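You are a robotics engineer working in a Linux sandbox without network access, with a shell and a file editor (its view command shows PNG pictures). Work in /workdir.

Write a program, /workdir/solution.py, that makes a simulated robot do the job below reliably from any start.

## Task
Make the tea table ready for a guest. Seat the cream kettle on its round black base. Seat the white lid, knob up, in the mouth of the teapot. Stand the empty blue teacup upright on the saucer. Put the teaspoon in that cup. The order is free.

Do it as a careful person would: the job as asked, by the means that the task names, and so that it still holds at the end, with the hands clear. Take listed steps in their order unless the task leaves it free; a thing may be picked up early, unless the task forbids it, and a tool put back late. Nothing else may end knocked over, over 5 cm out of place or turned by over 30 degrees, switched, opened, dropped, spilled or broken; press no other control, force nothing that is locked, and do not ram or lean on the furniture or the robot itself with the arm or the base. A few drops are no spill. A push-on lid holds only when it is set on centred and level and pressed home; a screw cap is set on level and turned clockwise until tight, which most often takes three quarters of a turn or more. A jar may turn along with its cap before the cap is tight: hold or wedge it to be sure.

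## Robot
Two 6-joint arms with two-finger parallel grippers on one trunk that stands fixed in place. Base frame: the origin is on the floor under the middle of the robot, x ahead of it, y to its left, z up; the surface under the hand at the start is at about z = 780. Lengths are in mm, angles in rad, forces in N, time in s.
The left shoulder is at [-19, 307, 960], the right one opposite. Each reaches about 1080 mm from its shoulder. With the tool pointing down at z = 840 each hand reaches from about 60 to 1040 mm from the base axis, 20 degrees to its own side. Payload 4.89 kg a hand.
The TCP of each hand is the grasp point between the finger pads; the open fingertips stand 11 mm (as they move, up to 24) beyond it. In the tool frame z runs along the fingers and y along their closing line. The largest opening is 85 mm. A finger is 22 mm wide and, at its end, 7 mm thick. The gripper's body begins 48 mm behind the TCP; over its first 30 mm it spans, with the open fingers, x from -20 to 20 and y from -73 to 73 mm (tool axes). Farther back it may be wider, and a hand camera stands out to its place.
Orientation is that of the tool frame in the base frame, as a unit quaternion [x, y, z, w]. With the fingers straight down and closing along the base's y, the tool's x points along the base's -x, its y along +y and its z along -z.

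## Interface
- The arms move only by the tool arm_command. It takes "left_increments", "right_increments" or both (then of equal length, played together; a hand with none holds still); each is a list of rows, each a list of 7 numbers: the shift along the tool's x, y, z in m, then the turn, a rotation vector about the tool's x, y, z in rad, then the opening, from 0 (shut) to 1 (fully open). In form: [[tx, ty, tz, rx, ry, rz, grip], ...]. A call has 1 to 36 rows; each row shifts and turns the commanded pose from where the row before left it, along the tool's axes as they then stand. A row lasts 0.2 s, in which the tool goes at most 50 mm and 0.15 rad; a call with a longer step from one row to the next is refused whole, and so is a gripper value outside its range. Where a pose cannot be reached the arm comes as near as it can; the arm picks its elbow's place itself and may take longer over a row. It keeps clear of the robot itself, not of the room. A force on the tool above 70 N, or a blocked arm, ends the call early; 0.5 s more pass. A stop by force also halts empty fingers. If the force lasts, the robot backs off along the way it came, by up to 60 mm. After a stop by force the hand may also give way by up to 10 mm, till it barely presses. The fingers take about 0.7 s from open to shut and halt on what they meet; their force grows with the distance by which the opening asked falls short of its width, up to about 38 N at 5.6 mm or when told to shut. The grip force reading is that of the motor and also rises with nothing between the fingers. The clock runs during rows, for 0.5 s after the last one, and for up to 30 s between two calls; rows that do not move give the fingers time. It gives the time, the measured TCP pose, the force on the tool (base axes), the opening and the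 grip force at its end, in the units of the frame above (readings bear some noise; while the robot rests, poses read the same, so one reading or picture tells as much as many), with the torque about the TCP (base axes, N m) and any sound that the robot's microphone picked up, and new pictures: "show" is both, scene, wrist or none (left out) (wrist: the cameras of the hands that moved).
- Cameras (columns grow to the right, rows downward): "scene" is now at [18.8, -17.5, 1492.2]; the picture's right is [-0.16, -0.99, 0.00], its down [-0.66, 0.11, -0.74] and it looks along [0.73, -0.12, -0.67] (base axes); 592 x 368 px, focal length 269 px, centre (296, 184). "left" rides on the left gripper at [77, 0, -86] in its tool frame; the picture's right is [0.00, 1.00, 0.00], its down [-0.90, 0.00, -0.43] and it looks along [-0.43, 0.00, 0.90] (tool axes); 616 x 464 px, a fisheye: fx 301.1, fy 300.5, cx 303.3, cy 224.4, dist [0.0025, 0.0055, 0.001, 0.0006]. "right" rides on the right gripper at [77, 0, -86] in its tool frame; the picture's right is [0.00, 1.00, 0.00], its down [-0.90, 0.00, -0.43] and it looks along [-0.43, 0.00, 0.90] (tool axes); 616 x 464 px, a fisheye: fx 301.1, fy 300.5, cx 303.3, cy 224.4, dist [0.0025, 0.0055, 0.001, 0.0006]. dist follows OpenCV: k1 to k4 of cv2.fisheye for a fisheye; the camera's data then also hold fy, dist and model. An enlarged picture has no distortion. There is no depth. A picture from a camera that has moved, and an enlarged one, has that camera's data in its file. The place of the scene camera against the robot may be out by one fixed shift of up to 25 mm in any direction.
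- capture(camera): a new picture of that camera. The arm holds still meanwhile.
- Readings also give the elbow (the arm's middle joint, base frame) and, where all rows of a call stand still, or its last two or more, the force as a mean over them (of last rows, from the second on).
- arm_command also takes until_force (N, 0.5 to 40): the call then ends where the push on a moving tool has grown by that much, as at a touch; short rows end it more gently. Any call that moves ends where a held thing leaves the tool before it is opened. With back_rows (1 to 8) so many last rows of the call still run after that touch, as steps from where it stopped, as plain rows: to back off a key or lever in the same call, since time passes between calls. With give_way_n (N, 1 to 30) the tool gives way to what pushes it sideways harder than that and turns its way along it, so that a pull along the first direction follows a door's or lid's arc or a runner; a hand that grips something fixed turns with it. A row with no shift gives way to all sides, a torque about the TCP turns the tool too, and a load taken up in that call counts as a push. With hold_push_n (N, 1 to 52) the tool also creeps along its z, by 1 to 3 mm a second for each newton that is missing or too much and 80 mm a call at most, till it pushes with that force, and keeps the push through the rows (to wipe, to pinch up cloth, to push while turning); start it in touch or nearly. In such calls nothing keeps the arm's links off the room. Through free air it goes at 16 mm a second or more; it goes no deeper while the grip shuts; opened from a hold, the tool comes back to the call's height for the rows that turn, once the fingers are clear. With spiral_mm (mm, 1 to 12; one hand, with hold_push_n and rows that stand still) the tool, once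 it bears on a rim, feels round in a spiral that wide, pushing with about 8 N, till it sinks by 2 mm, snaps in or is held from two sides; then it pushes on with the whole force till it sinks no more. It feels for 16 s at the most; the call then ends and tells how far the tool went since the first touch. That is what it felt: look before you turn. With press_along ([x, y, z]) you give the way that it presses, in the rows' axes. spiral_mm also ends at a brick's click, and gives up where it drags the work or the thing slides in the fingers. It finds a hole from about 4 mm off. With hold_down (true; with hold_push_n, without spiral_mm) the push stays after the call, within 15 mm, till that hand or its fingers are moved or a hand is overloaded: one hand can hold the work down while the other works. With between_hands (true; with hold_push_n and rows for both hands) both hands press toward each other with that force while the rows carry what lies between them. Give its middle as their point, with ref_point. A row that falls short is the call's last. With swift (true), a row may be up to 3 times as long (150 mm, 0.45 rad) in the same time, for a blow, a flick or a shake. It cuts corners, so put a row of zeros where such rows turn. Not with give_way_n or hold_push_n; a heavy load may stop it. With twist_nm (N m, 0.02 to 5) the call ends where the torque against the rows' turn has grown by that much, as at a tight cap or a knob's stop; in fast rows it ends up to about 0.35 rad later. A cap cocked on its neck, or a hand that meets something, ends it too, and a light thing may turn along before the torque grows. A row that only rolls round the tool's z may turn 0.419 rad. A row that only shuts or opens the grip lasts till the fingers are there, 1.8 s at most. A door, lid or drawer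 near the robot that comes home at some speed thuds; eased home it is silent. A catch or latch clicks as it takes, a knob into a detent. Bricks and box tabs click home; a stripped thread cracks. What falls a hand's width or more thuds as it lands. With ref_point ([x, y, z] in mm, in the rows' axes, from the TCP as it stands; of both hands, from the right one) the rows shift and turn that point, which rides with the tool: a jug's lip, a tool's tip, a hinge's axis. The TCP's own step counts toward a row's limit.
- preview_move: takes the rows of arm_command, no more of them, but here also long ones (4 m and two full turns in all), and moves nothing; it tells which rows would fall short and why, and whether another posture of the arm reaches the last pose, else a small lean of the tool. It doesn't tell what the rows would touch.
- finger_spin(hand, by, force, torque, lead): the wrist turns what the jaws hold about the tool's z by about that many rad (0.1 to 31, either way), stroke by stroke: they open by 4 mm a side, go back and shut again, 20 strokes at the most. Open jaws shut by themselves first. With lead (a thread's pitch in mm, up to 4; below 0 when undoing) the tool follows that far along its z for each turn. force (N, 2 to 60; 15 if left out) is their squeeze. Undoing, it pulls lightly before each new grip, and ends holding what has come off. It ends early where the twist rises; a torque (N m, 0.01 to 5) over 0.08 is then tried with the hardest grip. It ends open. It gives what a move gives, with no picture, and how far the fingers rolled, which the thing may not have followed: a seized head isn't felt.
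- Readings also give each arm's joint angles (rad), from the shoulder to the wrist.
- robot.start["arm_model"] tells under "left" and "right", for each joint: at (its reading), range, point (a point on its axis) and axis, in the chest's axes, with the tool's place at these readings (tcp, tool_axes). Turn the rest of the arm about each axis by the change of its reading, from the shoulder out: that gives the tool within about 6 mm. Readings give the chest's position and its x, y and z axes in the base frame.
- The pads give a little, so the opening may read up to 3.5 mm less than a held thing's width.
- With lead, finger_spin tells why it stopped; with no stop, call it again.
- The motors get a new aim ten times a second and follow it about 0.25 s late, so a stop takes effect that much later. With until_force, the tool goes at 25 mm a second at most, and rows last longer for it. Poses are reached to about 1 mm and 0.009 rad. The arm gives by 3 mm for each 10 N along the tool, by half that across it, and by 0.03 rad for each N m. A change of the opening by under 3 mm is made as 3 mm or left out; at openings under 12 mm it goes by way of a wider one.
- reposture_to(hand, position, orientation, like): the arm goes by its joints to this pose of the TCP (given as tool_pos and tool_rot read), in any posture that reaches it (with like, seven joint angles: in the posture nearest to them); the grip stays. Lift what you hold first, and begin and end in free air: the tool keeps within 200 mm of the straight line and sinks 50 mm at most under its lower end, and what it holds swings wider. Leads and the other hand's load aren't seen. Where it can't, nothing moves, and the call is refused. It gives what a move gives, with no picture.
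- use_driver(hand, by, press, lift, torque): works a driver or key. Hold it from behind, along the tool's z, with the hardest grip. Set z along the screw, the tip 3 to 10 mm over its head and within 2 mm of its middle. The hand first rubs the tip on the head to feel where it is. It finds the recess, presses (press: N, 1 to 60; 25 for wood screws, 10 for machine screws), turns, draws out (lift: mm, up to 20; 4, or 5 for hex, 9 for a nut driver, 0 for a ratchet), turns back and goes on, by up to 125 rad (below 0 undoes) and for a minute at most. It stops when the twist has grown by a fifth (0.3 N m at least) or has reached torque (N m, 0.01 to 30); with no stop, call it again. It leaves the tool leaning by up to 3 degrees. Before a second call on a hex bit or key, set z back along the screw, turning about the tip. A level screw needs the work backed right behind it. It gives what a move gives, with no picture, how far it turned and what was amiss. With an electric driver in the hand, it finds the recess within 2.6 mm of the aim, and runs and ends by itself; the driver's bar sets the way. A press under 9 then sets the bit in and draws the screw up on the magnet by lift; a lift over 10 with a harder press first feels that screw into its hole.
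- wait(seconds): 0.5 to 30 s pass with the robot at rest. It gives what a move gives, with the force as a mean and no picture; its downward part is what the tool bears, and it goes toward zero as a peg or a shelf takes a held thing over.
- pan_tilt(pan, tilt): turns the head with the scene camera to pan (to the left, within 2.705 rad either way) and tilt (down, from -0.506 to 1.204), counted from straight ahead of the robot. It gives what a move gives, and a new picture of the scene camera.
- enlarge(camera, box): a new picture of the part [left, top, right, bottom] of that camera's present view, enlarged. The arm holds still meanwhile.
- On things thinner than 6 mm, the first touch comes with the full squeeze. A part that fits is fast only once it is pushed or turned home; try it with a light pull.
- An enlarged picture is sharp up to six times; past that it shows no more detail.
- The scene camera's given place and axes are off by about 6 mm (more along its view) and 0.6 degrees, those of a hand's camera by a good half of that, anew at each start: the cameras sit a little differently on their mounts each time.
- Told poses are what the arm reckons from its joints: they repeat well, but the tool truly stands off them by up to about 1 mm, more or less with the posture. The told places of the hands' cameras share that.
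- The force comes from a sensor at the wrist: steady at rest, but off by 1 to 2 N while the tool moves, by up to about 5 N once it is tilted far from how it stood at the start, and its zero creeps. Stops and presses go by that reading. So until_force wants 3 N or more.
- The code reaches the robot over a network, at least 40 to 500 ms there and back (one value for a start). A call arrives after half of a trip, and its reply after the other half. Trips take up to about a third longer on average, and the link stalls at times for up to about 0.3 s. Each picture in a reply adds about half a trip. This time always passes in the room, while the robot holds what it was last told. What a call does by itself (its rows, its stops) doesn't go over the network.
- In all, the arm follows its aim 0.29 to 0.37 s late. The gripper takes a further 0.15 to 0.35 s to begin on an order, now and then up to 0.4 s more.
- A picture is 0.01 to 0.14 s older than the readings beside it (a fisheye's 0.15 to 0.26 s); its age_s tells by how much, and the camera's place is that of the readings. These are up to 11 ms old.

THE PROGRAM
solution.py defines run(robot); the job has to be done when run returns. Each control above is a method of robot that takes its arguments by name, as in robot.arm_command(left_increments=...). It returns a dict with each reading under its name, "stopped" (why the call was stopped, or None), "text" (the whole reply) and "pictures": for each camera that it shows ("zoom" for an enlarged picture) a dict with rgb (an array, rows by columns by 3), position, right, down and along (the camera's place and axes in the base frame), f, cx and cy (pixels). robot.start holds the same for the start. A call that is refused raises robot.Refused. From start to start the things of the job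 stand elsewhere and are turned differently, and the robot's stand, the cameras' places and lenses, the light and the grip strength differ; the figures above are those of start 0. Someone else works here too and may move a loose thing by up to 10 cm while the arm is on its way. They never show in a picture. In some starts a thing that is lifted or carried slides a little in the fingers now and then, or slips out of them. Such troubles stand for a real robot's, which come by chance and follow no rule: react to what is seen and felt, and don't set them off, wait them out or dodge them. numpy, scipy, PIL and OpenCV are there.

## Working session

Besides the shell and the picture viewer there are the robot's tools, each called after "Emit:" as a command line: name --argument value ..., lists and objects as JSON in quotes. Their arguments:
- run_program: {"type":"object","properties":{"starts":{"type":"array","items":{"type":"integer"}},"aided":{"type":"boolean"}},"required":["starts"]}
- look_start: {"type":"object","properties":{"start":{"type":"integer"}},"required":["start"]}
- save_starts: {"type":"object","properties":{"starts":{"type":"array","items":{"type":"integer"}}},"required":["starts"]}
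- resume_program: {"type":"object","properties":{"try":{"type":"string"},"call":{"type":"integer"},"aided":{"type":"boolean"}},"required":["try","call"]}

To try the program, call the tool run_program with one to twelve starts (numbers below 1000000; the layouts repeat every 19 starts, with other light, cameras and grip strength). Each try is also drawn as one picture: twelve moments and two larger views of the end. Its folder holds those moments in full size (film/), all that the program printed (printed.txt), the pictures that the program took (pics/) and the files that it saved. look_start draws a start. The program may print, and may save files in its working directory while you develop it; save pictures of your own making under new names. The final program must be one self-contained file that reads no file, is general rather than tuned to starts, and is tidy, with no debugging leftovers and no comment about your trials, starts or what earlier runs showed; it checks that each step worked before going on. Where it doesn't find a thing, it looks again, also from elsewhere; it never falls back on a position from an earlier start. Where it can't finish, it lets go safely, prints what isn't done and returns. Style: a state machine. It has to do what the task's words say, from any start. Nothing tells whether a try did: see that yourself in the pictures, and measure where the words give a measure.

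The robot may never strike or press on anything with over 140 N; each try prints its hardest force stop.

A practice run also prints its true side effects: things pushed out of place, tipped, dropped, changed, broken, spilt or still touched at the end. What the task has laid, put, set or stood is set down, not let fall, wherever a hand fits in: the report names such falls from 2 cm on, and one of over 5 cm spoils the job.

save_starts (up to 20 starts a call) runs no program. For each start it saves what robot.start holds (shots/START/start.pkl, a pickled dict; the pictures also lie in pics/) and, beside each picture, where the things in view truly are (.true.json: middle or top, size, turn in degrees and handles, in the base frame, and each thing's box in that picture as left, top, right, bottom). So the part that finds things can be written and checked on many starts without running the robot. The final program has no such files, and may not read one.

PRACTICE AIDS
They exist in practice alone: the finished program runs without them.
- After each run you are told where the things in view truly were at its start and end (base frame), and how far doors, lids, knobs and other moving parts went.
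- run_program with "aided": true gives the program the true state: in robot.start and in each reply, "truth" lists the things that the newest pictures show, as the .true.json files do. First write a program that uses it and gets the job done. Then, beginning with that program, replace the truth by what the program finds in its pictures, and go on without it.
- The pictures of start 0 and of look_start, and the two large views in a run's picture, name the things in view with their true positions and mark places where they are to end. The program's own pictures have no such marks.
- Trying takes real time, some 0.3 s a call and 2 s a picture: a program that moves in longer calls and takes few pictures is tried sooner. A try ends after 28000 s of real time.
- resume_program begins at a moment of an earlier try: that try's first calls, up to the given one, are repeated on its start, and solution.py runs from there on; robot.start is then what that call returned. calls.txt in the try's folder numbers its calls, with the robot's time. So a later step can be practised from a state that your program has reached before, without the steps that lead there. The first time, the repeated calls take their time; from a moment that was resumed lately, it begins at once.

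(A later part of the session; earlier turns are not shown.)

```bash
cd /workdir; cat parts/60_jobs.py
```

```text
# ---------------------------------------------------------------- the jobs

def aimed(tips, axes, opening):
    """The tool's pose that brings the middle between its fingertips to a point."""
    return pose(tips - fingertip(opening) * axes[:, 2], axes)


ROUND = np.arange(0, 2 * np.pi, np.pi / 12)


@dataclass
class Grip:
    """A way to hold a thing: the tool's pose in the thing's frame as it comes, and once it is shut."""
    cost: float
    coming: np.ndarray
    shut: np.ndarray


class Job:
    """Put a thing on or in its target. Sizes below are the usual ones."""
    thing = target = words = None
    flipped = False      # the wrist's posture
    opening = 30.0       # of the fingers as they come and leave
    widths = (0.0, 0.0)  # what the opening may read with the thing in the fingers
    swing = 0.6          # how far it may turn in the fingers
    slip = 11.0          # how far it may slide down in them
    approach = 60.0      # from how far back the fingers come
    lift = 25.0          # how high it is lifted off
    berth = 130.0        # how near to the target it is carried at that height
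    rise = 30.0          # from how high it is lowered
    depth = 0.0          # how high its foot then lies over the target's
    guard = None         # N that stop the arm while it is carried
    touch = 3.5          # N that tell that it stands
    overrun = 8.0        # how far under its seat that touch is felt for
    shows_seated = True  # whether the hand's camera still sees it there
    play = None          # how far off centre, too high and tilted it may end

    def __init__(self):
        self.tries = 0
        self.touching = [self.thing.name, self.target.name] + [SAUCER.name] * (self.target is CUP)

    def grips(self):
        raise NotImplementedError

    def seats(self):
        """The poses in which the thing may end, in the target's frame."""
        return [pose(self.depth * UP, turn(yaw * UP)) for yaw in ROUND]

    def misfit(self, place, target):
        """How far the thing is from being seated; up to 1 is good."""
        errors = gap(place, target), abs(place[2, 3] - target[2, 3] - self.depth), tilt_of(place)
        return (np.array(errors) / self.play).max()


class CupJob(Job):
    """The cup is pinched by its wall, away from the handle."""
    thing, target, words = CUP, SAUCER, "the blue cup on the saucer"
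    opening, widths, depth, play = 26.0, (2.0, 11.0), 5.0, (9.0, 6.0, 0.1)

    def grips(self):
        for side, way, lean in product(ROUND[4:-3], (1, -1), (0, 0.3)):
            wall = aimed(np.array([38.0, 0, 38]), turn([0, 0.15, 0]) @ tool_axes(way * np.pi / 2, lean), 3)
            yield Grip(2 * lean, spun(side) @ wall, spun(side) @ wall)


class LidJob(Job):
    """The lid is pinched by its knob."""
    thing, target, words = LID, TEAPOT, "the lid in the teapot"
    opening, widths, berth, depth, rise, play = 44.0, (12.0, 23.0), 175.0, 109.5, 24.0, (5.0, 3.0, 0.07)

    def grips(self):
        for azimuth, lean in product(ROUND, (0, 0.2, 0.35, 0.5, 0.65)):
            axes = tool_axes(azimuth, lean)
            tool = aimed(35 * UP + (9 - 5 * lean) * axes[:, 2], axes, 19)
            yield Grip(lean, tool, tool)


class SpoonJob(Job):
    """The spoon is pinched by the sides of its handle, and leaned on the cup's rim, bowl down."""
    thing, target, words = SPOON, CUP, "the spoon in the cup"
    widths, slip, rise, overrun, shows_seated = (5.0, 11.0), 40.0, 65.0, 1.5, False

    def grips(self):
        for along, aside, lean, skew in product(
                (68, 60, 80, 92), (0, 5, -5), (-0.2, 0, 0.2, 0.4, -0.4), (0, 0.1, -0.1, 0.2, -0.2)):
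            height = 1.5 * ramp(along, 92, 68) + 11 * abs(np.sin(lean))
            coming, shut = (aimed(np.array([along, y, height]), tool_axes(yaw, lean), 7)
                            for y, yaw in ((aside, skew), (0.0, 0.0)))
            yield Grip(abs(along - 68) / 12 + abs(aside) / 8 + 3 * abs(lean + 0.1) + 5 * abs(skew), coming, shut)

    def seats(self):
        return [spun(yaw) @ pose([7.0, 0, 17], turn([0, -0.68, 0])) for yaw in ROUND[3:-2]]

    def misfit(self, place, target):
        bowl = apply(np.linalg.inv(target) @ place, [0, 0, 5])
        return max(length(bowl[:2]) / 28, abs(bowl[2] - 20) / 18)


class KettleJob(Job):
    """The kettle is too heavy for a pinch: the fingers wrap its handle under the top bar, the palm against it."""
    thing, target, words = KETTLE, BASE, "the kettle on its base"
    flipped, opening, widths, swing, approach, lift = True, 51.0, (14.0, 32.0), 0.075, 95.0, 42.0
    guard, berth, depth, rise, touch, play = 6.0, 190.0, 16.0, 26.0, 12.0, (8.0, 2.6, 0.024)

    def grips(self):
        for cost, lean, reach in ((0.0, 1.69, 88.0), (2.0, 1.62, 87.0)):
            tool = pose([reach, 0, 155], tool_axes(np.pi, lean, np.pi))
            yield Grip(cost, tool, tool)


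class KettleLeading(Job):
    """To turn the kettle on the table, the top bar of its handle is pinched from above."""
    thing, target, opening = KETTLE, BASE, KettleJob.opening

    def grips(self):
        for lean, azimuth, side in product((0, 0.2, 0.35, 0.5, 0.65, 0.85, 1.05), ROUND[::2], (1, -1)):
            z = tool_axes(azimuth, lean)[:, 2]
            y = side * unit(np.cross([1, 0, 0], z))
            tool = aimed([94, 0, 180] + 12 * z, np.column_stack([np.cross(y, z), y, z]), 22)
            yield Grip(lean + 3 * (lean > 0.7), tool, tool)


@dataclass
class Plan:
    grip: Grip
    seat: np.ndarray


class Planner:
    """Chooses grips, seats and ways that the arm can reach and that keep clear of the room."""

    def __init__(self, arm):
        self.arm = arm
        self.dice = np.random.default_rng(0)

    def whim(self, job, count):
        """Random costs, so that a job that has failed is not tried the same way again and again."""
        return self.dice.uniform(0, 0.25 * max(job.tries - 2, 0), count)

    def unease(self, tools, job):
        """A cost for each pose of the open hand: infinite out of reach or in touch with something."""
        postures, easy = self.arm.kinematics.inverse(tools, job.flipped)
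        free = self.arm.clearance(postures, job.opening, np.zeros((0, 4)), [job.thing.name], floor=False)
        cost = 0.1 * np.abs(postures[:, 5]) + 2 * ramp(free, 35, 0)
        cost += 0.5 * ramp(postures[:, 2], 0.6, 0.2) + 0.5 * ramp(np.abs(np.sin(postures[:, 4])), 0.55, 0.3)
        return np.where(easy & (free > 4), cost, np.inf)

    def stroke_unease(self, tools, job, height):
        """The cost of coming to these poses and of leaving them, along the fingers and upward."""
        back, up = tools.copy(), tools.copy()
        back[:, :3, 3] -= job.approach * tools[:, :3, 2]
        up[:, 2, 3] += height
        return np.max([self.unease(poses, job) for poses in (tools, (tools + back) / 2, back, up)], 0)

    def seat_unease(self, job, ends, yaw):
        """The cost of each of these places for the thing, the more the farther it is turned from that yaw."""
        free = self.arm.room.clearance(placed(ends, job.thing.balls), job.touching, floor=False)
        return np.where(free > 4, 2 * ramp(free, 35, 0), np.inf) + 0.15 * np.abs(wrap(bearing(ends[:, :3, 0]) - yaw))

    def way_over(self, job, start, end, held):
        """Corners of a way up, across and down between two poses that keeps the load clear, or None."""
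        load = placed(held[None], job.thing.balls)[0]

        def leeway(*corners):
            return self.arm.leeway(line(*corners, spacing=20), 25.0, job.flipped, load, without=[job.thing.name])

        need = np.clip(min(leeway(start), leeway(end)) - 2, -2, 10)
        for top in max(start[2, 3], end[2, 3]) + np.array([0, 40, 90, 150]):
            way = [start, shifted(start, (top - start[2, 3]) * UP), shifted(end, (top - end[2, 3]) * UP), end]
            if leeway(*way) > need:
                return np.array(way)
        return None

    def low_stop(self, job, way, held):
        """A pose well nearer to the way's end that the load can reach low over the bare table, or None."""
        start, end, room = way[0], way[-1], self.arm.room
        here, there = (start @ held)[:3, 3], (end @ held)[:3, 3]
        with_shadow = np.concatenate(placed(np.array([start @ held, shifted(start @ held, -job.lift * UP)]),
                                            job.thing.balls[::2]))
        load = placed(np.linalg.inv(start)[None], with_shadow)[0]

        def leeway(*corners):
            return self.arm.leeway(line(*corners, spacing=20), job.opening, job.flipped, load, floor=False)

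        shifts = (room.table.grid(25.0, -70).reshape(-1, 3) - here) * [1, 1, 0]
        left = length((there - here - shifts)[:, :2])
        gains = (length((there - here)[:2]) - left - 0.15 * length(shifts)) * (left > job.berth)
        need = min(leeway(start) - 1, 12)
        for shift in shifts[np.argsort(-gains)[:(gains > 25).sum()]]:
            stop = shifted(start, shift)
            if leeway(stop) > 20 and leeway(start, stop) > need:
                rest = self.way_over(job, stop, end, held)
                if rest is not None and rest[1, 2, 3] < way[1, 2, 3] + 1:
                    return stop
        return None

    def plan(self, job, place, target):
        """The easiest way to do the job from where things are, or None."""
        grips, seats = list(job.grips()), job.seats()
        costs = self.stroke_unease(place @ np.array([grip.coming for grip in grips]), job, job.lift)
        costs += [grip.cost for grip in grips] + self.whim(job, len(grips))
        ends = target @ np.array(seats)
        seat_costs = self.seat_unease(job, ends, yaw_of(place))
        choices = []
        for index in np.argsort(costs)[:40]:
            if np.isfinite(costs[index]):
                totals = costs[index] + seat_costs + self.stroke_unease(ends @ grips[index].shut, job, job.rise)
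                choices += [(total, index, seat) for seat, total in enumerate(totals) if np.isfinite(total)]
        for _, index, seat in sorted(choices)[:25]:
            grip = grips[index]
            start, end = shifted(place @ grip.coming, job.lift * UP), shifted(ends[seat] @ grip.shut, job.rise * UP)
            if self.way_over(job, start, end, np.linalg.inv(grip.shut)) is not None:
                return Plan(grip, seats[seat])
        return None

    def way_to_seat(self, job, held, target, planned):
        """A seat for the held thing, if possible the planned one, and the way over it; or None."""
        seats = job.seats()
        ends = target @ np.array(seats)
        tools = ends @ np.linalg.inv(held)
        costs = self.seat_unease(job, ends, yaw_of(target @ planned)) + self.stroke_unease(tools, job, job.rise)
        options = [planned] + [seats[index] for index in np.argsort(costs)[:np.isfinite(costs).sum()]]
        for seat in options:
            end = shifted(target @ seat @ np.linalg.inv(held), job.rise * UP)
            way = self.way_over(job, self.arm.tool, end, held)
            if way is not None:
                return seat, way
        return None

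    def way_back(self, job, held, origin):
        """A way that brings the held thing over a free part of the table near its origin, or None."""
        room = self.arm.room
        points = np.r_[origin[None, :3, 3], room.table.grid(35.0, -100).reshape(-1, 3)]
        places = np.array([standing(x, y, yaw=yaw_of(origin)) for x, y, _ in points])
        tools = places @ np.linalg.inv(held)
        free = room.clearance(placed(places, job.thing.balls[::3]), floor=False)
        from_target = room.distance(points + 10 * UP, set(room.things) - {job.target.name}) - job.thing.size
        costs = self.stroke_unease(tools, job, job.rise) + length(points - points[0]) / 200
        costs += np.where(free > 8, ramp(free, 40, 0) + 3 * ramp(from_target, 100, 0), np.inf)
        for index in np.argsort(costs)[:min(12, np.isfinite(costs).sum())]:
            way = self.way_over(job, self.arm.tool, shifted(tools[index], job.lift * UP), held)
            if way is not None:
                return way
        return None

    def kettle_way(self, job, place, wanted=(85, 22)):
        """A short way over the table to a place where the kettle is easy to take.

        Led by its handle, the kettle follows like a trailer whose axle lies behind its middle.
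        wanted: how far its middle is to stay from the table's edge, and its skin from other things.
        """
        room, grip = self.arm.room, next(job.grips()).coming
        axle = pose([-40, 0, 0])
        moves = [axle @ spun(yaw) @ np.linalg.inv(axle) for yaw in (0.2, -0.2)] + [pose([x, 0, 0]) for x in (25, -15)]

        def margins(places):
            free = room.clearance(placed(places, KETTLE.balls[::3]), [KETTLE.name], floor=False)
            return np.c_[room.table.inset(places[:, :3, 3]), free]

        ways, seen, best = place[None, None], set(), (np.inf, None)
        least = np.minimum(margins(place[None])[0] - 4, wanted)
        while len(ways) and 0.05 * ways.shape[1] < min(best[0], 2.5):
            inset, free = margins(ways[:, -1]).T
            costs = self.stroke_unease(ways[:, -1] @ grip, job, job.lift) + 0.05 * ways.shape[1]
            costs += 2 * ramp(inset, 100, 60) + ramp(free, 35, 10)
            best = min(best, (costs.min(), ways[costs.argmin()]), key=lambda entry: entry[0])
            longer = []
            for way, move in product(ways[(inset > least[0]) & (free > least[1])], moves):
                end = way[-1] @ move
                cell = tuple(np.round([*end[:2, 3] / 18, yaw_of(end) / 0.19]))
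                if cell not in seen:
                    seen.add(cell)
                    longer.append(np.concatenate([way, end[None]]))
            ways = np.array(longer)
        return best[1]

    def plan_turn(self, job, place):
        """The tool's poses that lead the kettle as far along its way as one grip can, or None."""
        way, leading = self.kettle_way(job, place), KettleLeading()
        if way is None:
            way = self.kettle_way(job, place, (64, 10))
        best = ((1, 0.0), None)
        for grip in leading.grips() if way is not None else ():
            tools = way @ grip.shut
            costs = np.maximum.accumulate(self.stroke_unease(tools, leading, 0.0))
            count = np.isfinite(costs).sum()
            rank = (count, -costs[count - 1] - grip.cost - self.whim(job, 1)[0])
            if rank > best[0] and self.arm.leeway(line(drawn_back(tools[0], 60), tools[0]), leading.opening) > 1:
                best = (rank, tools[:count])
        return best[1]
```

```bash
cd /workdir; cat parts/45_find.py parts/40_shapes.py; cat dev/inhand.py; cat dev/kdroptest.py
```

```text
# ---------------------------------------------------------------- finding things

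TRIALS = np.r_[np.zeros((1, 6)), np.random.default_rng(0).uniform(-1, 1, (2500, 6))]


def likeness(patches, places, pictures):
    """From 0 to 1 for each place: do the patches have their colours there?"""
    score = np.ones(len(places))
    for colour, points in patches:
        points = placed(places, points)
        hits, seen = np.moveaxis(sum(p.read(p.layer(colour), p.project(points)).mean(1) for p in pictures), -1, 0)
        score *= np.maximum(hits, 0) / np.maximum(seen, 0.4)
    return score ** (1 / len(patches))


def edge_strength(picture, points, across, offsets):
    """How much of an edge there is, from 0 to 1, at these offsets across each point."""
    pixels = picture.project(points[:, None] + offsets[:, None] * across[:, None])
    step = unit(pixels[:, -1:] - pixels[:, :1])
    change = picture.read(picture.smooth, pixels + step) - picture.read(picture.smooth, pixels - step)
    change = length(change @ [[2, 0, 0], [-2, -2, 1], [0, 2, 0]])
    return change / (change + 19)


def visible_contour(shape, place, picture, others=()):
    """The contour's points and directions as far as the picture shows them, and what share that is."""
    points, across = shape.contour(apply(np.linalg.inv(place), picture.position))
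    points, across = apply(place, points), across @ place[:3, :3].T
    seen = picture.shows(points)
    for other, other_place in others:
        seen &= ~other.hides(*(apply(np.linalg.inv(other_place), p) for p in (picture.position, points)))
    return points[seen], across[seen], seen.mean()


def fit_edges(shape, place, pictures, leeway, others=()):
    """Move the shape, by about its leeway (3 shifts, 3 turns), till its contour lies on edges.

    Gives the place and the share of the visible contour that then has an edge.
    """
    leeway, moved, grain, share = np.array(leeway, float), np.zeros(6), 0.25, 0.0
    for searching in (True, False, False):
        centre = apply(place, shape.middle * UP)
        reach = leeway[:3].max() + leeway[3:].max() * shape.size + 2 if searching else 4.0
        offsets = np.arange(-reach, reach, grain)
        slopes, strengths, blur = [], [], []
        for picture in pictures:
            points, across, seen = visible_contour(shape, place, picture, others)
            if seen:
                slopes.append(np.c_[across, np.cross(points - centre, across)] * leeway)
                strengths.append(edge_strength(picture, points, across, offsets))
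                blur.append(0.4 + length(points - picture.position) / picture.data["f"])
        if sum(map(len, slopes)) < 20:
            return place, 0.0
        slopes, strengths, blur = map(np.concatenate, (slopes, strengths, blur))
        rows, step = np.arange(len(slopes)), np.zeros(6)
        for scale in (1.0, 0.35, 0.12) if searching else ():
            smooth = gaussian_filter1d(strengths, 0.1 * reach * scale / grain, axis=1)
            trials = step + scale * TRIALS
            at = np.clip((trials @ slopes.T + reach) / grain + 0.5, 0, len(offsets) - 1).astype(int)
            step = trials[(smooth[rows, at].mean(1) - 0.005 * dot(trials, trials)).argmax()]
        peaks = strengths * (strengths >= maximum_filter1d(strengths, 5, axis=1)) * (strengths > 0.25)
        for _ in range(4):
            miss = (offsets - (slopes @ step)[:, None]) / blur[:, None]
            support = peaks * np.exp(-miss ** 2 / 2)
            weights = support.max(1) / blur ** 2
            step = np.linalg.solve(slopes.T @ (slopes * weights[:, None]) + 4 * np.eye(6),
                                   slopes.T @ (weights * offsets[support.argmax(1)]) - 4 * moved)
        share = (peaks * (np.abs(miss) < 1)).any(1).mean()
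        moved += step
        spin = turn(step[3:] * leeway[3:])
        place = pose(centre + step[:3] * leeway[:3] + spin @ (place[:3, 3] - centre), spin @ place[:3, :3])
    return place, share


def fit_loose(shape, place, pictures, others=()):
    """Fit a thing that may have shifted or tipped any way; a fit far from its last place has to be clearly better."""
    near = fit_edges(shape, place, pictures, [3, 3, 3, 0.03, 0.03, 0.03], others)
    if near[1] > 0.87:
        return near
    starts = [place @ pose(shape.middle + 12 * jolt[:3], turn(0.25 * jolt[3:])) @ pose(-shape.middle)
              for jolt in np.r_[np.zeros((1, 6)), np.eye(6), -np.eye(6)]]
    far = max((fit_edges(shape, start, pictures, [7, 7, 7, 0.1, 0.1, 0.1], others) for start in starts),
              key=lambda fit: fit[1])
    return far if far[1] > near[1] + 0.06 else near


def tube_edges(shape, places, pictures):
    """How much of its tubes shows as edges, for a thing that stands on one spot, turned in these ways."""
    total, foot = np.zeros(len(places)), places[0, :3, 3]
    for (centres, radius), picture, way in product(shape.tubes, pictures, (1, -1)):
        centres = placed(places, centres[::2])
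        across = unit(np.cross(np.gradient(centres, axis=1), picture.position - centres)).reshape(-1, 3)
        points = centres.reshape(-1, 3) + way * radius * across
        seen = picture.shows(points)
        seen[seen] = ~shape.hides(picture.position - foot, points[seen] - foot)
        strength = edge_strength(picture, points, across, np.linspace(-1.5, 1.5, 4)).max(1)
        total += (seen * (strength - 0.25)).reshape(len(places), -1).sum(1)
    return np.maximum(total, 0)


def turned_right(shape, place, pictures):
    """The place of a thing that stands about here, turned so that its marks and tubes fit."""
    spins = np.array([spun(yaw) for yaw in np.arange(0, 2 * np.pi, 0.04)])
    if len(shape.profile):
        places = fit_edges(shape, place, pictures, [10, 10, 0, 0, 0, 0])[0] @ spins
        scores = tube_edges(shape, places, pictures)
    else:
        places, scores = np.concatenate([shifted(place, shift) @ spins for shift in (0, *ring(3.0, 0, 5))]), 1.0
    return places[(scores * likeness(shape.marks, places, pictures)).argmax()]


def find(shape, pictures, room, near=None, beside=()):
    """The most likely place of an upright thing on the table, and how sure it is (0 to 1)."""
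    points = room.table.grid(6.0).reshape(-1, 3)
    if near is not None:
        points = points[length(points[:, :2] - near[:2, 3]) < 150]
    points = points[room.distance(points + 8 * UP, [shape.name, "clutter", *beside]) > 5]
    places = np.tile(np.eye(4), (len(points), 1, 1))
    places[:, :3, 3] = points
    scores = likeness(shape.patches, places, pictures)
    best = (None, 0.0)
    for _ in range(4):
        if not len(scores) or scores.max() < max(0.25, best[1]):
            break
        place = places[scores.argmax()]
        scores[length(points - place[:3, 3]) < 25] = 0
        if shape.marks:
            place = turned_right(shape, place, pictures)
        place, share = fit_edges(shape, place, pictures, [10, 10, 0, 0, 0, 0.1 * bool(shape.marks)])
        sure = likeness([*shape.patches, *shape.marks], place[None], pictures)[0] * share
        best = max(best, (place, sure), key=lambda entry: entry[1])
    return best


def find_clutter(pictures, room):
    """Cylinders around whatever else stands on the table."""
    levels = np.arange(55, 240, 20)
    points = room.table.grid(8.0, -10)[None] + levels[:, None, None, None] * UP
    bare = seen = 0
    for picture in pictures:
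        votes = picture.layer("table").copy()
        for x, y, radius, low, high in room.cylinders(["clutter"]):
            corners = picture.project(rings([(radius + 5, low - 5), (radius + 5, high + 5)], 16) + (x, y, 0))
            if np.abs(corners).max() < 3000:
                cv2.fillConvexPoly(votes, cv2.convexHull(corners.astype(np.int32)), (0, 0))
        pixels = picture.project(points)
        table, free = np.moveaxis(picture.read(votes, pixels), -1, 0)
        before_table = room.table.inset(picture.on_level(pixels, TABLE_Z)) > 0
        bare, seen = bare + table * before_table, seen + free * before_table
    filled = (seen > 1.5) & (bare < 0.2 * seen)
    count, labels = cv2.connectedComponents(
        cv2.morphologyEx(filled[0].astype(np.uint8), cv2.MORPH_OPEN, np.ones((4, 4))))
    found = []
    for label in range(1, count):
        blob = labels == label
        (x, y), radius = cv2.minEnclosingCircle(points[0, blob, :2].astype(np.float32))
        solid = np.cumprod(filled[:, blob].mean(1) > 0.3).sum()
        found.append((x, y, max(radius + 12, 50), TABLE_Z, TABLE_Z + max(levels[solid - 1] + 10, 75)))
    return found


# ---------------------------------------------------------------- the things and their shapes

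def flat(corners, yaw=0.0):
    """Points given as (radius, height) in an upright plane through the axis."""
    radius, height = np.asarray(corners, float).T
    return radius[:, None] * heading(yaw) + height[:, None] * UP


def rings(corners, count):
    return np.concatenate([ring(radius, height, count, i) for i, (radius, height) in enumerate(corners)])


def mirrored(half):
    return np.r_[half, (np.array(half) * [1, -1, 1])[::-1]]


class Shape:
    """A round body with tubes on it. Its frame stands in the middle of its foot, x toward its handle.

    profile: (radius, height) from foot to top. hollow: radius and floor of the space inside.
    rims: circles that show as edges from all sides. tubes: (centre line, radius).
    fittings: (offset, shape) of round parts off its axis. bulges: further spheres that take up room.
    patches and marks: (colour, points) that tell where it stands and how it is turned.
    sure: the least score with which it counts as found. match: the least share of its contour on edges.
    """

    def __init__(self, name, patches=(), marks=(), profile=(), hollow=(0, 999), rims=(), tubes=(), fittings=(),
                 bulges=(), sure=0.4, match=0.6):
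        self.name, self.patches, self.marks, self.sure, self.match = name, patches, marks, sure, match
        self.hollow, self.rims, self.fittings = hollow, rims, fittings
        self.profile = np.array(profile, float).reshape(-1, 2)
        self.tubes = [(trace(corners, 4.0), radius) for corners, radius in tubes]
        self.extras = np.array([(*centre, max(radius, 3.0)) for corners, radius in tubes
                                for centre in trace(corners, 1.5 * max(radius, 8.0))] + list(bulges)).reshape(-1, 4)
        skin = [(*centre, 4.0) for radius, height in (trace(profile, 14.0) if profile else ())
                for centre in ring(max(radius - 4, 0), max(height, 4), 1 + int(radius / 2))]
        self.balls = np.r_[self.extras, np.reshape(skin, (-1, 4))]
        self.middle = (self.balls[:, :3].min(0) + self.balls[:, :3].max(0)) / 2
        self.size = (length(self.balls[:, :3] - self.middle) + self.balls[:, 3]).max()

    def cylinders(self, place):
        """Upright cylinders (x, y, radius, low, high) that enclose it."""
        found = [(x, y, radius, z - radius, z + radius) for x, y, z, radius in placed(place[None], self.extras)[0]]
        for (r0, z0), (r1, z1) in zip(self.profile, self.profile[1:]):
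            x, y, z = apply(place, (z0 + z1) / 2 * UP)
            half = abs(z1 - z0) / 2 + max(r0, r1) * np.sin(tilt_of(place))
            found.append((x, y, max(r0, r1), z - half, z + half))
        return np.array(found)

    def hides(self, eye, points):
        """Which points the round body hides from the eye."""
        if not len(self.profile):
            return np.zeros(len(points), bool)
        radius, height = self.profile.T
        rays, reach = unit(eye - points), np.hypot(radius.max(), np.ptp(height) / 2)
        entry = np.maximum(dot(self.middle * UP - points, rays) - reach, 0)
        way = points + (entry + np.linspace(1.2, np.sqrt(2 * reach), 36)[:, None] ** 2)[..., None] * rays
        r, z = length(way[..., :2]), way[..., 2]
        outside_hollow = np.maximum(r - self.hollow[0], self.hollow[1] - z)
        return (np.minimum(np.interp(z, height, radius, -9, -9) - r, outside_hollow) > 0.5).any(0)

    def contour(self, eye):
        """The points that the eye sees as edges, each with the direction across its edge."""
        found = [np.hstack(part.contour(eye - offset)) + (*offset, 0, 0, 0) for offset, part in self.fittings]

        def add(centres, tangents, radius=0.0):
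            across = unit(np.cross(tangents, eye - centres))
            found.extend(np.c_[centres + radius * way * across, way * across] for way in (1, -1)[:1 + (radius > 0)])

        def circle(radius, height):
            points = ring(radius, height, 20 + int(radius))
            return points, np.cross(UP, points), unit(points * [1, 1, 0])

        for centres, radius in self.tubes:
            add(centres, np.gradient(centres, axis=0), radius)
        for rim in self.rims:
            add(*circle(*rim)[:2])
        if not len(self.profile):
            return np.hsplit(np.concatenate(found), 2)
        faces = np.r_[[(0, -1)], unit(np.diff(self.profile, axis=0) @ [[0, -1], [1, 0]]), [(0, 1)]]
        for corner, below, above in zip(self.profile, faces, faces[1:]):
            points, tangents, out = circle(*corner)
            turning = np.prod([dot(out * face[0] + UP * face[1], eye - points) for face in (below, above)], 0) < 0
            if tuple(corner) not in self.rims:
                add(points[turning], tangents[turning])
        for low, high, (out, up) in zip(self.profile, self.profile[1:], faces[1:]):
            cosine = (low[0] - up * (eye[2] - low[1]) / (out + 1e-9)) / (length(eye[:2]) + 1e-9)
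            for way in (-1, 1) if abs(cosine) < 1 else ():
                side = flat(trace([low, high], 4.0)[1:], bearing(eye) + way * np.arccos(cosine))
                add(side, flat([high - low], bearing(side[0])))
        found = np.concatenate(found)
        return np.hsplit(found[~self.hides(eye, found[:, :3])], 2)


CUP_FORM = dict(
    profile=[(21.8, 0), (24, 8), (36.7, 21.8), (40.9, 47), (41.7, 55.5)], hollow=(38.5, 20),
    rims=[(41.7, 55.5), (38.8, 55.5)])
CUP = Shape(
    "cup", **CUP_FORM, tubes=[(flat([(43, 48), (53, 52), (61, 48), (63, 38), (55, 26), (40, 20)]), 3.6)],
    patches=[("blue", rings([(40, 55)], 20)), ("grey", rings([(12, 55), (28, 55)], 8))],
    marks=[("blue", flat([(49, 51), (53, 52), (57, 50), (61, 48), (63, 42)]))])
FULL_CUP = Shape(
    "full cup", **CUP_FORM, bulges=[(0, 0, 5, 52)],
    patches=[("tea", rings([(5, 40), (15, 40)], 6)), ("grey", rings([(35, 52)], 12))])
SAUCER = Shape(
    "saucer", profile=[(40, 0), (68, 15.5)], hollow=(66, 4), rims=[(68, 15.5), (39.4, 5.2)],
    patches=[("table", rings([(53, 12)], 12)), ("edge", rings([(68, 15.5)], 24)), ("flower", rings([(18, 5)], 8))],
    match=0.55)
SPOON = Shape(
    "spoon", tubes=[(mirrored([(118, 0, 2.5), (115, 4.4, 2.5), (103, 4.5, 2), (88, 4.2, 3.5), (68, 3.1, 7.8),
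                               (48, 2, 12.2), (33, 1.6, 12.6), (24, 3.2, 10.8), (18, 8.9, 9.5), (10, 12.6, 10),
                               (0, 13.9, 10), (-10, 11.5, 10.2), (-18, 7, 10.8), (-22, 0, 10.8)]), 0.0)],
    bulges=[(0, 0, 8, 8)],
    patches=[("grey", rings([(3, 9), (9, 9)], 5)), ("table", rings([(30, 5)], 12))],
    marks=[("grey", flat(trace([(68, 8), (88, 3.5), (112, 2)], 6))),
           ("table", mirrored(trace([(40, 13, 4), (115, 15, 2)], 15)))], sure=0.5)
LID_KNOB = [(6, 24.8), (5, 29), (9.7, 33.5), (9.2, 38.4), (6.9, 40.4)]
LID = Shape(  # Its knob counts twice, as its edge hardly shows against the teapot.
    "lid", profile=[(36, 0), (36, 7), (42.8, 8.4), (42.8, 10.5), (27, 18), *LID_KNOB],
    fittings=[((0, 0, 0), Shape("knob", profile=LID_KNOB))],
    patches=[("pale", rings([(15, 21), (35, 14)], 10)), ("table", rings([(54, 8)], 16))], sure=0.6, match=0.48)
TEAPOT = Shape(
    "teapot", profile=[(44.6, 0), (53, 11.6), (67.7, 41), (70.8, 57), (69.4, 73.5), (61.6, 99.5), (55.7, 107),
                       (42.6, 111.5), (41.5, 117.5)], hollow=(39.5, 90), rims=[(39.1, 117), (39.1, 111)],
    tubes=[(flat([(72, 93), (90, 95), (107, 88), (118, 72), (112, 54), (90, 39), (70, 30)]), 8.0),
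           (flat([(-90, 66), (-107, 96), (-121, 115)]), 8.0)],
    patches=[("pale", rings([(50, 109), (45, 112)], 10)), ("shade", rings([(10, 117), (26, 117)], 6)),
             ("table", rings([(100, 10)], 16))],
    marks=[("pale", flat([(80, 95), (92, 95), (104, 90), (114, 79), (118, 68), (-100, 85), (-115, 107)]))],
    match=0.5)
BASE = Shape(
    "base", profile=[(89.8, 2), (89.8, 23)], hollow=(80, 16), rims=[(89.8, 23)],
    patches=[("dark", rings([(30, 20), (60, 20), (82, 22)], 10)), ("table", rings([(104, 12)], 16))])
KETTLE = Shape(
    "kettle", profile=[(78.3, 3.5), (78.9, 18.4), (70.3, 103), (59.6, 193.8), (58.5, 196.8), (58.7, 200.1),
                       (52.7, 204.7), (22, 208)], rims=[(78.9, 18.4), (59.6, 193.8), (58.5, 196.8)],
    tubes=[(flat([(66, 178), (96.8, 180.2), (110.5, 174.6), (119.8, 162.1), (122.1, 150.2), (125.2, 69.6),
                  (123, 57.5), (112, 46), (84, 38)]), 11.3), (mirrored([(61.4, 13, 199.4)]), 3.2)],
    fittings=[((-12.7, 0, 0), Shape("knob", profile=[(5.7, 209.4), (4.6, 214.7), (10.5, 219), (10.7, 224.3),
                                                     (8.5, 227)]))],
    bulges=[(-13, 0, 218, 14), (-62, 0, 188, 16), (49, -81, 20, 12), (58, -97, 20, 18)],
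    patches=[("dark", rings([(15, 206), (45, 202)], 8)), ("pale", rings([(68, 130), (75, 60)], 12))],
    marks=[("dark", flat(trace([(80, 180), (111, 175), (122.5, 150), (126, 72)], 15)))], match=0.55)
SHAPES = (KETTLE, BASE, TEAPOT, CUP, FULL_CUP, LID, SAUCER, SPOON)


"""in-hand pictures with fit (green) and truth (red): python dev/inhand.py run name n n n"""
import sys; sys.path.insert(0,'/workdir/dev')
from ds import *
def loadrun(run):
    d=pickle.load(open(f'/workdir/runs/{run}/log.pkl','rb'));table=Table(*d['table'][:2,3],yaw_of(d['table']))
    def mk(e):
        p=Picture(e['data'],e['tool'],e['opening']);p.correct(d['err']);p.balance(table);return p
    return d,mk
def tpose(t):
    p=true_pose(t);p[2,3]=np.mean(t['foot_top_z'])-{'floral teacup':27.8,'teapot lid':20.2}.get(t['name'],0);return p
if __name__=='__main__':
    d,mk=loadrun(sys.argv[1]);name=sys.argv[2];S={s.name:s for s in SHAPES}[name];ims=[]
    for n in map(int,sys.argv[3:]):
        e=min(d['pics'],key=lambda e:abs(e['n']-n));p=mk(e)
        f=[f for f in d['fits'] if f[0]==e['n'] and f[1]==name]
        ims.append(overlay(p,S,f[-1][3],1,False,False))
        if name in e['truth']: ims.append(overlay(p,S,tpose(e['truth'][name]),1,False,False,(0,0,255)));print(e['n'],e['truth'][name])
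    mont(ims,'/tmp/v1.png',2)
"""dev: lets each thing fall once somewhere on its high leg, to practise the recovery"""
import sys; sys.path.insert(0,'/workdir/dev')
from spy import *
WHICH=('kettle',)
def run(robot):
    rng=np.random.default_rng(int(robot.start['pictures']['scene']['rgb'].sum())%100000);dropped=set();wants=[rng.uniform(15,75),rng.uniform(80,160)];l0=TeaTable.lift_over
    def lift_over(self):
        name=self.job.thing.name
        if not wants or name not in WHICH: return l0(self)
        dropped.add(name);w=self.way_to_seat();p=line(*w[1:3],spacing=4)
        far=np.array([gap(t@self.held,w[2]@self.held) for t in p]);want=wants.pop();k=np.abs(far-want).argmin()
        self.arm.move(np.array([w[1],p[k]]),30,self.job.guard);print(f'DROP {name} {far[k]:.0f} from target')
        if name=='kettle':
            return State.PUT_DOWN
        self.arm.set_opening(self.arm.width+9);self.arm.rest();self.arm.set_opening(0.)
        raise Trouble('dropped on purpose')
    TeaTable.lift_over=lift_over
    run_logged(robot,lambda m:setattr(m,'jobs',[j for j in m.jobs if j.thing.name in WHICH or j.thing is LID]))
```

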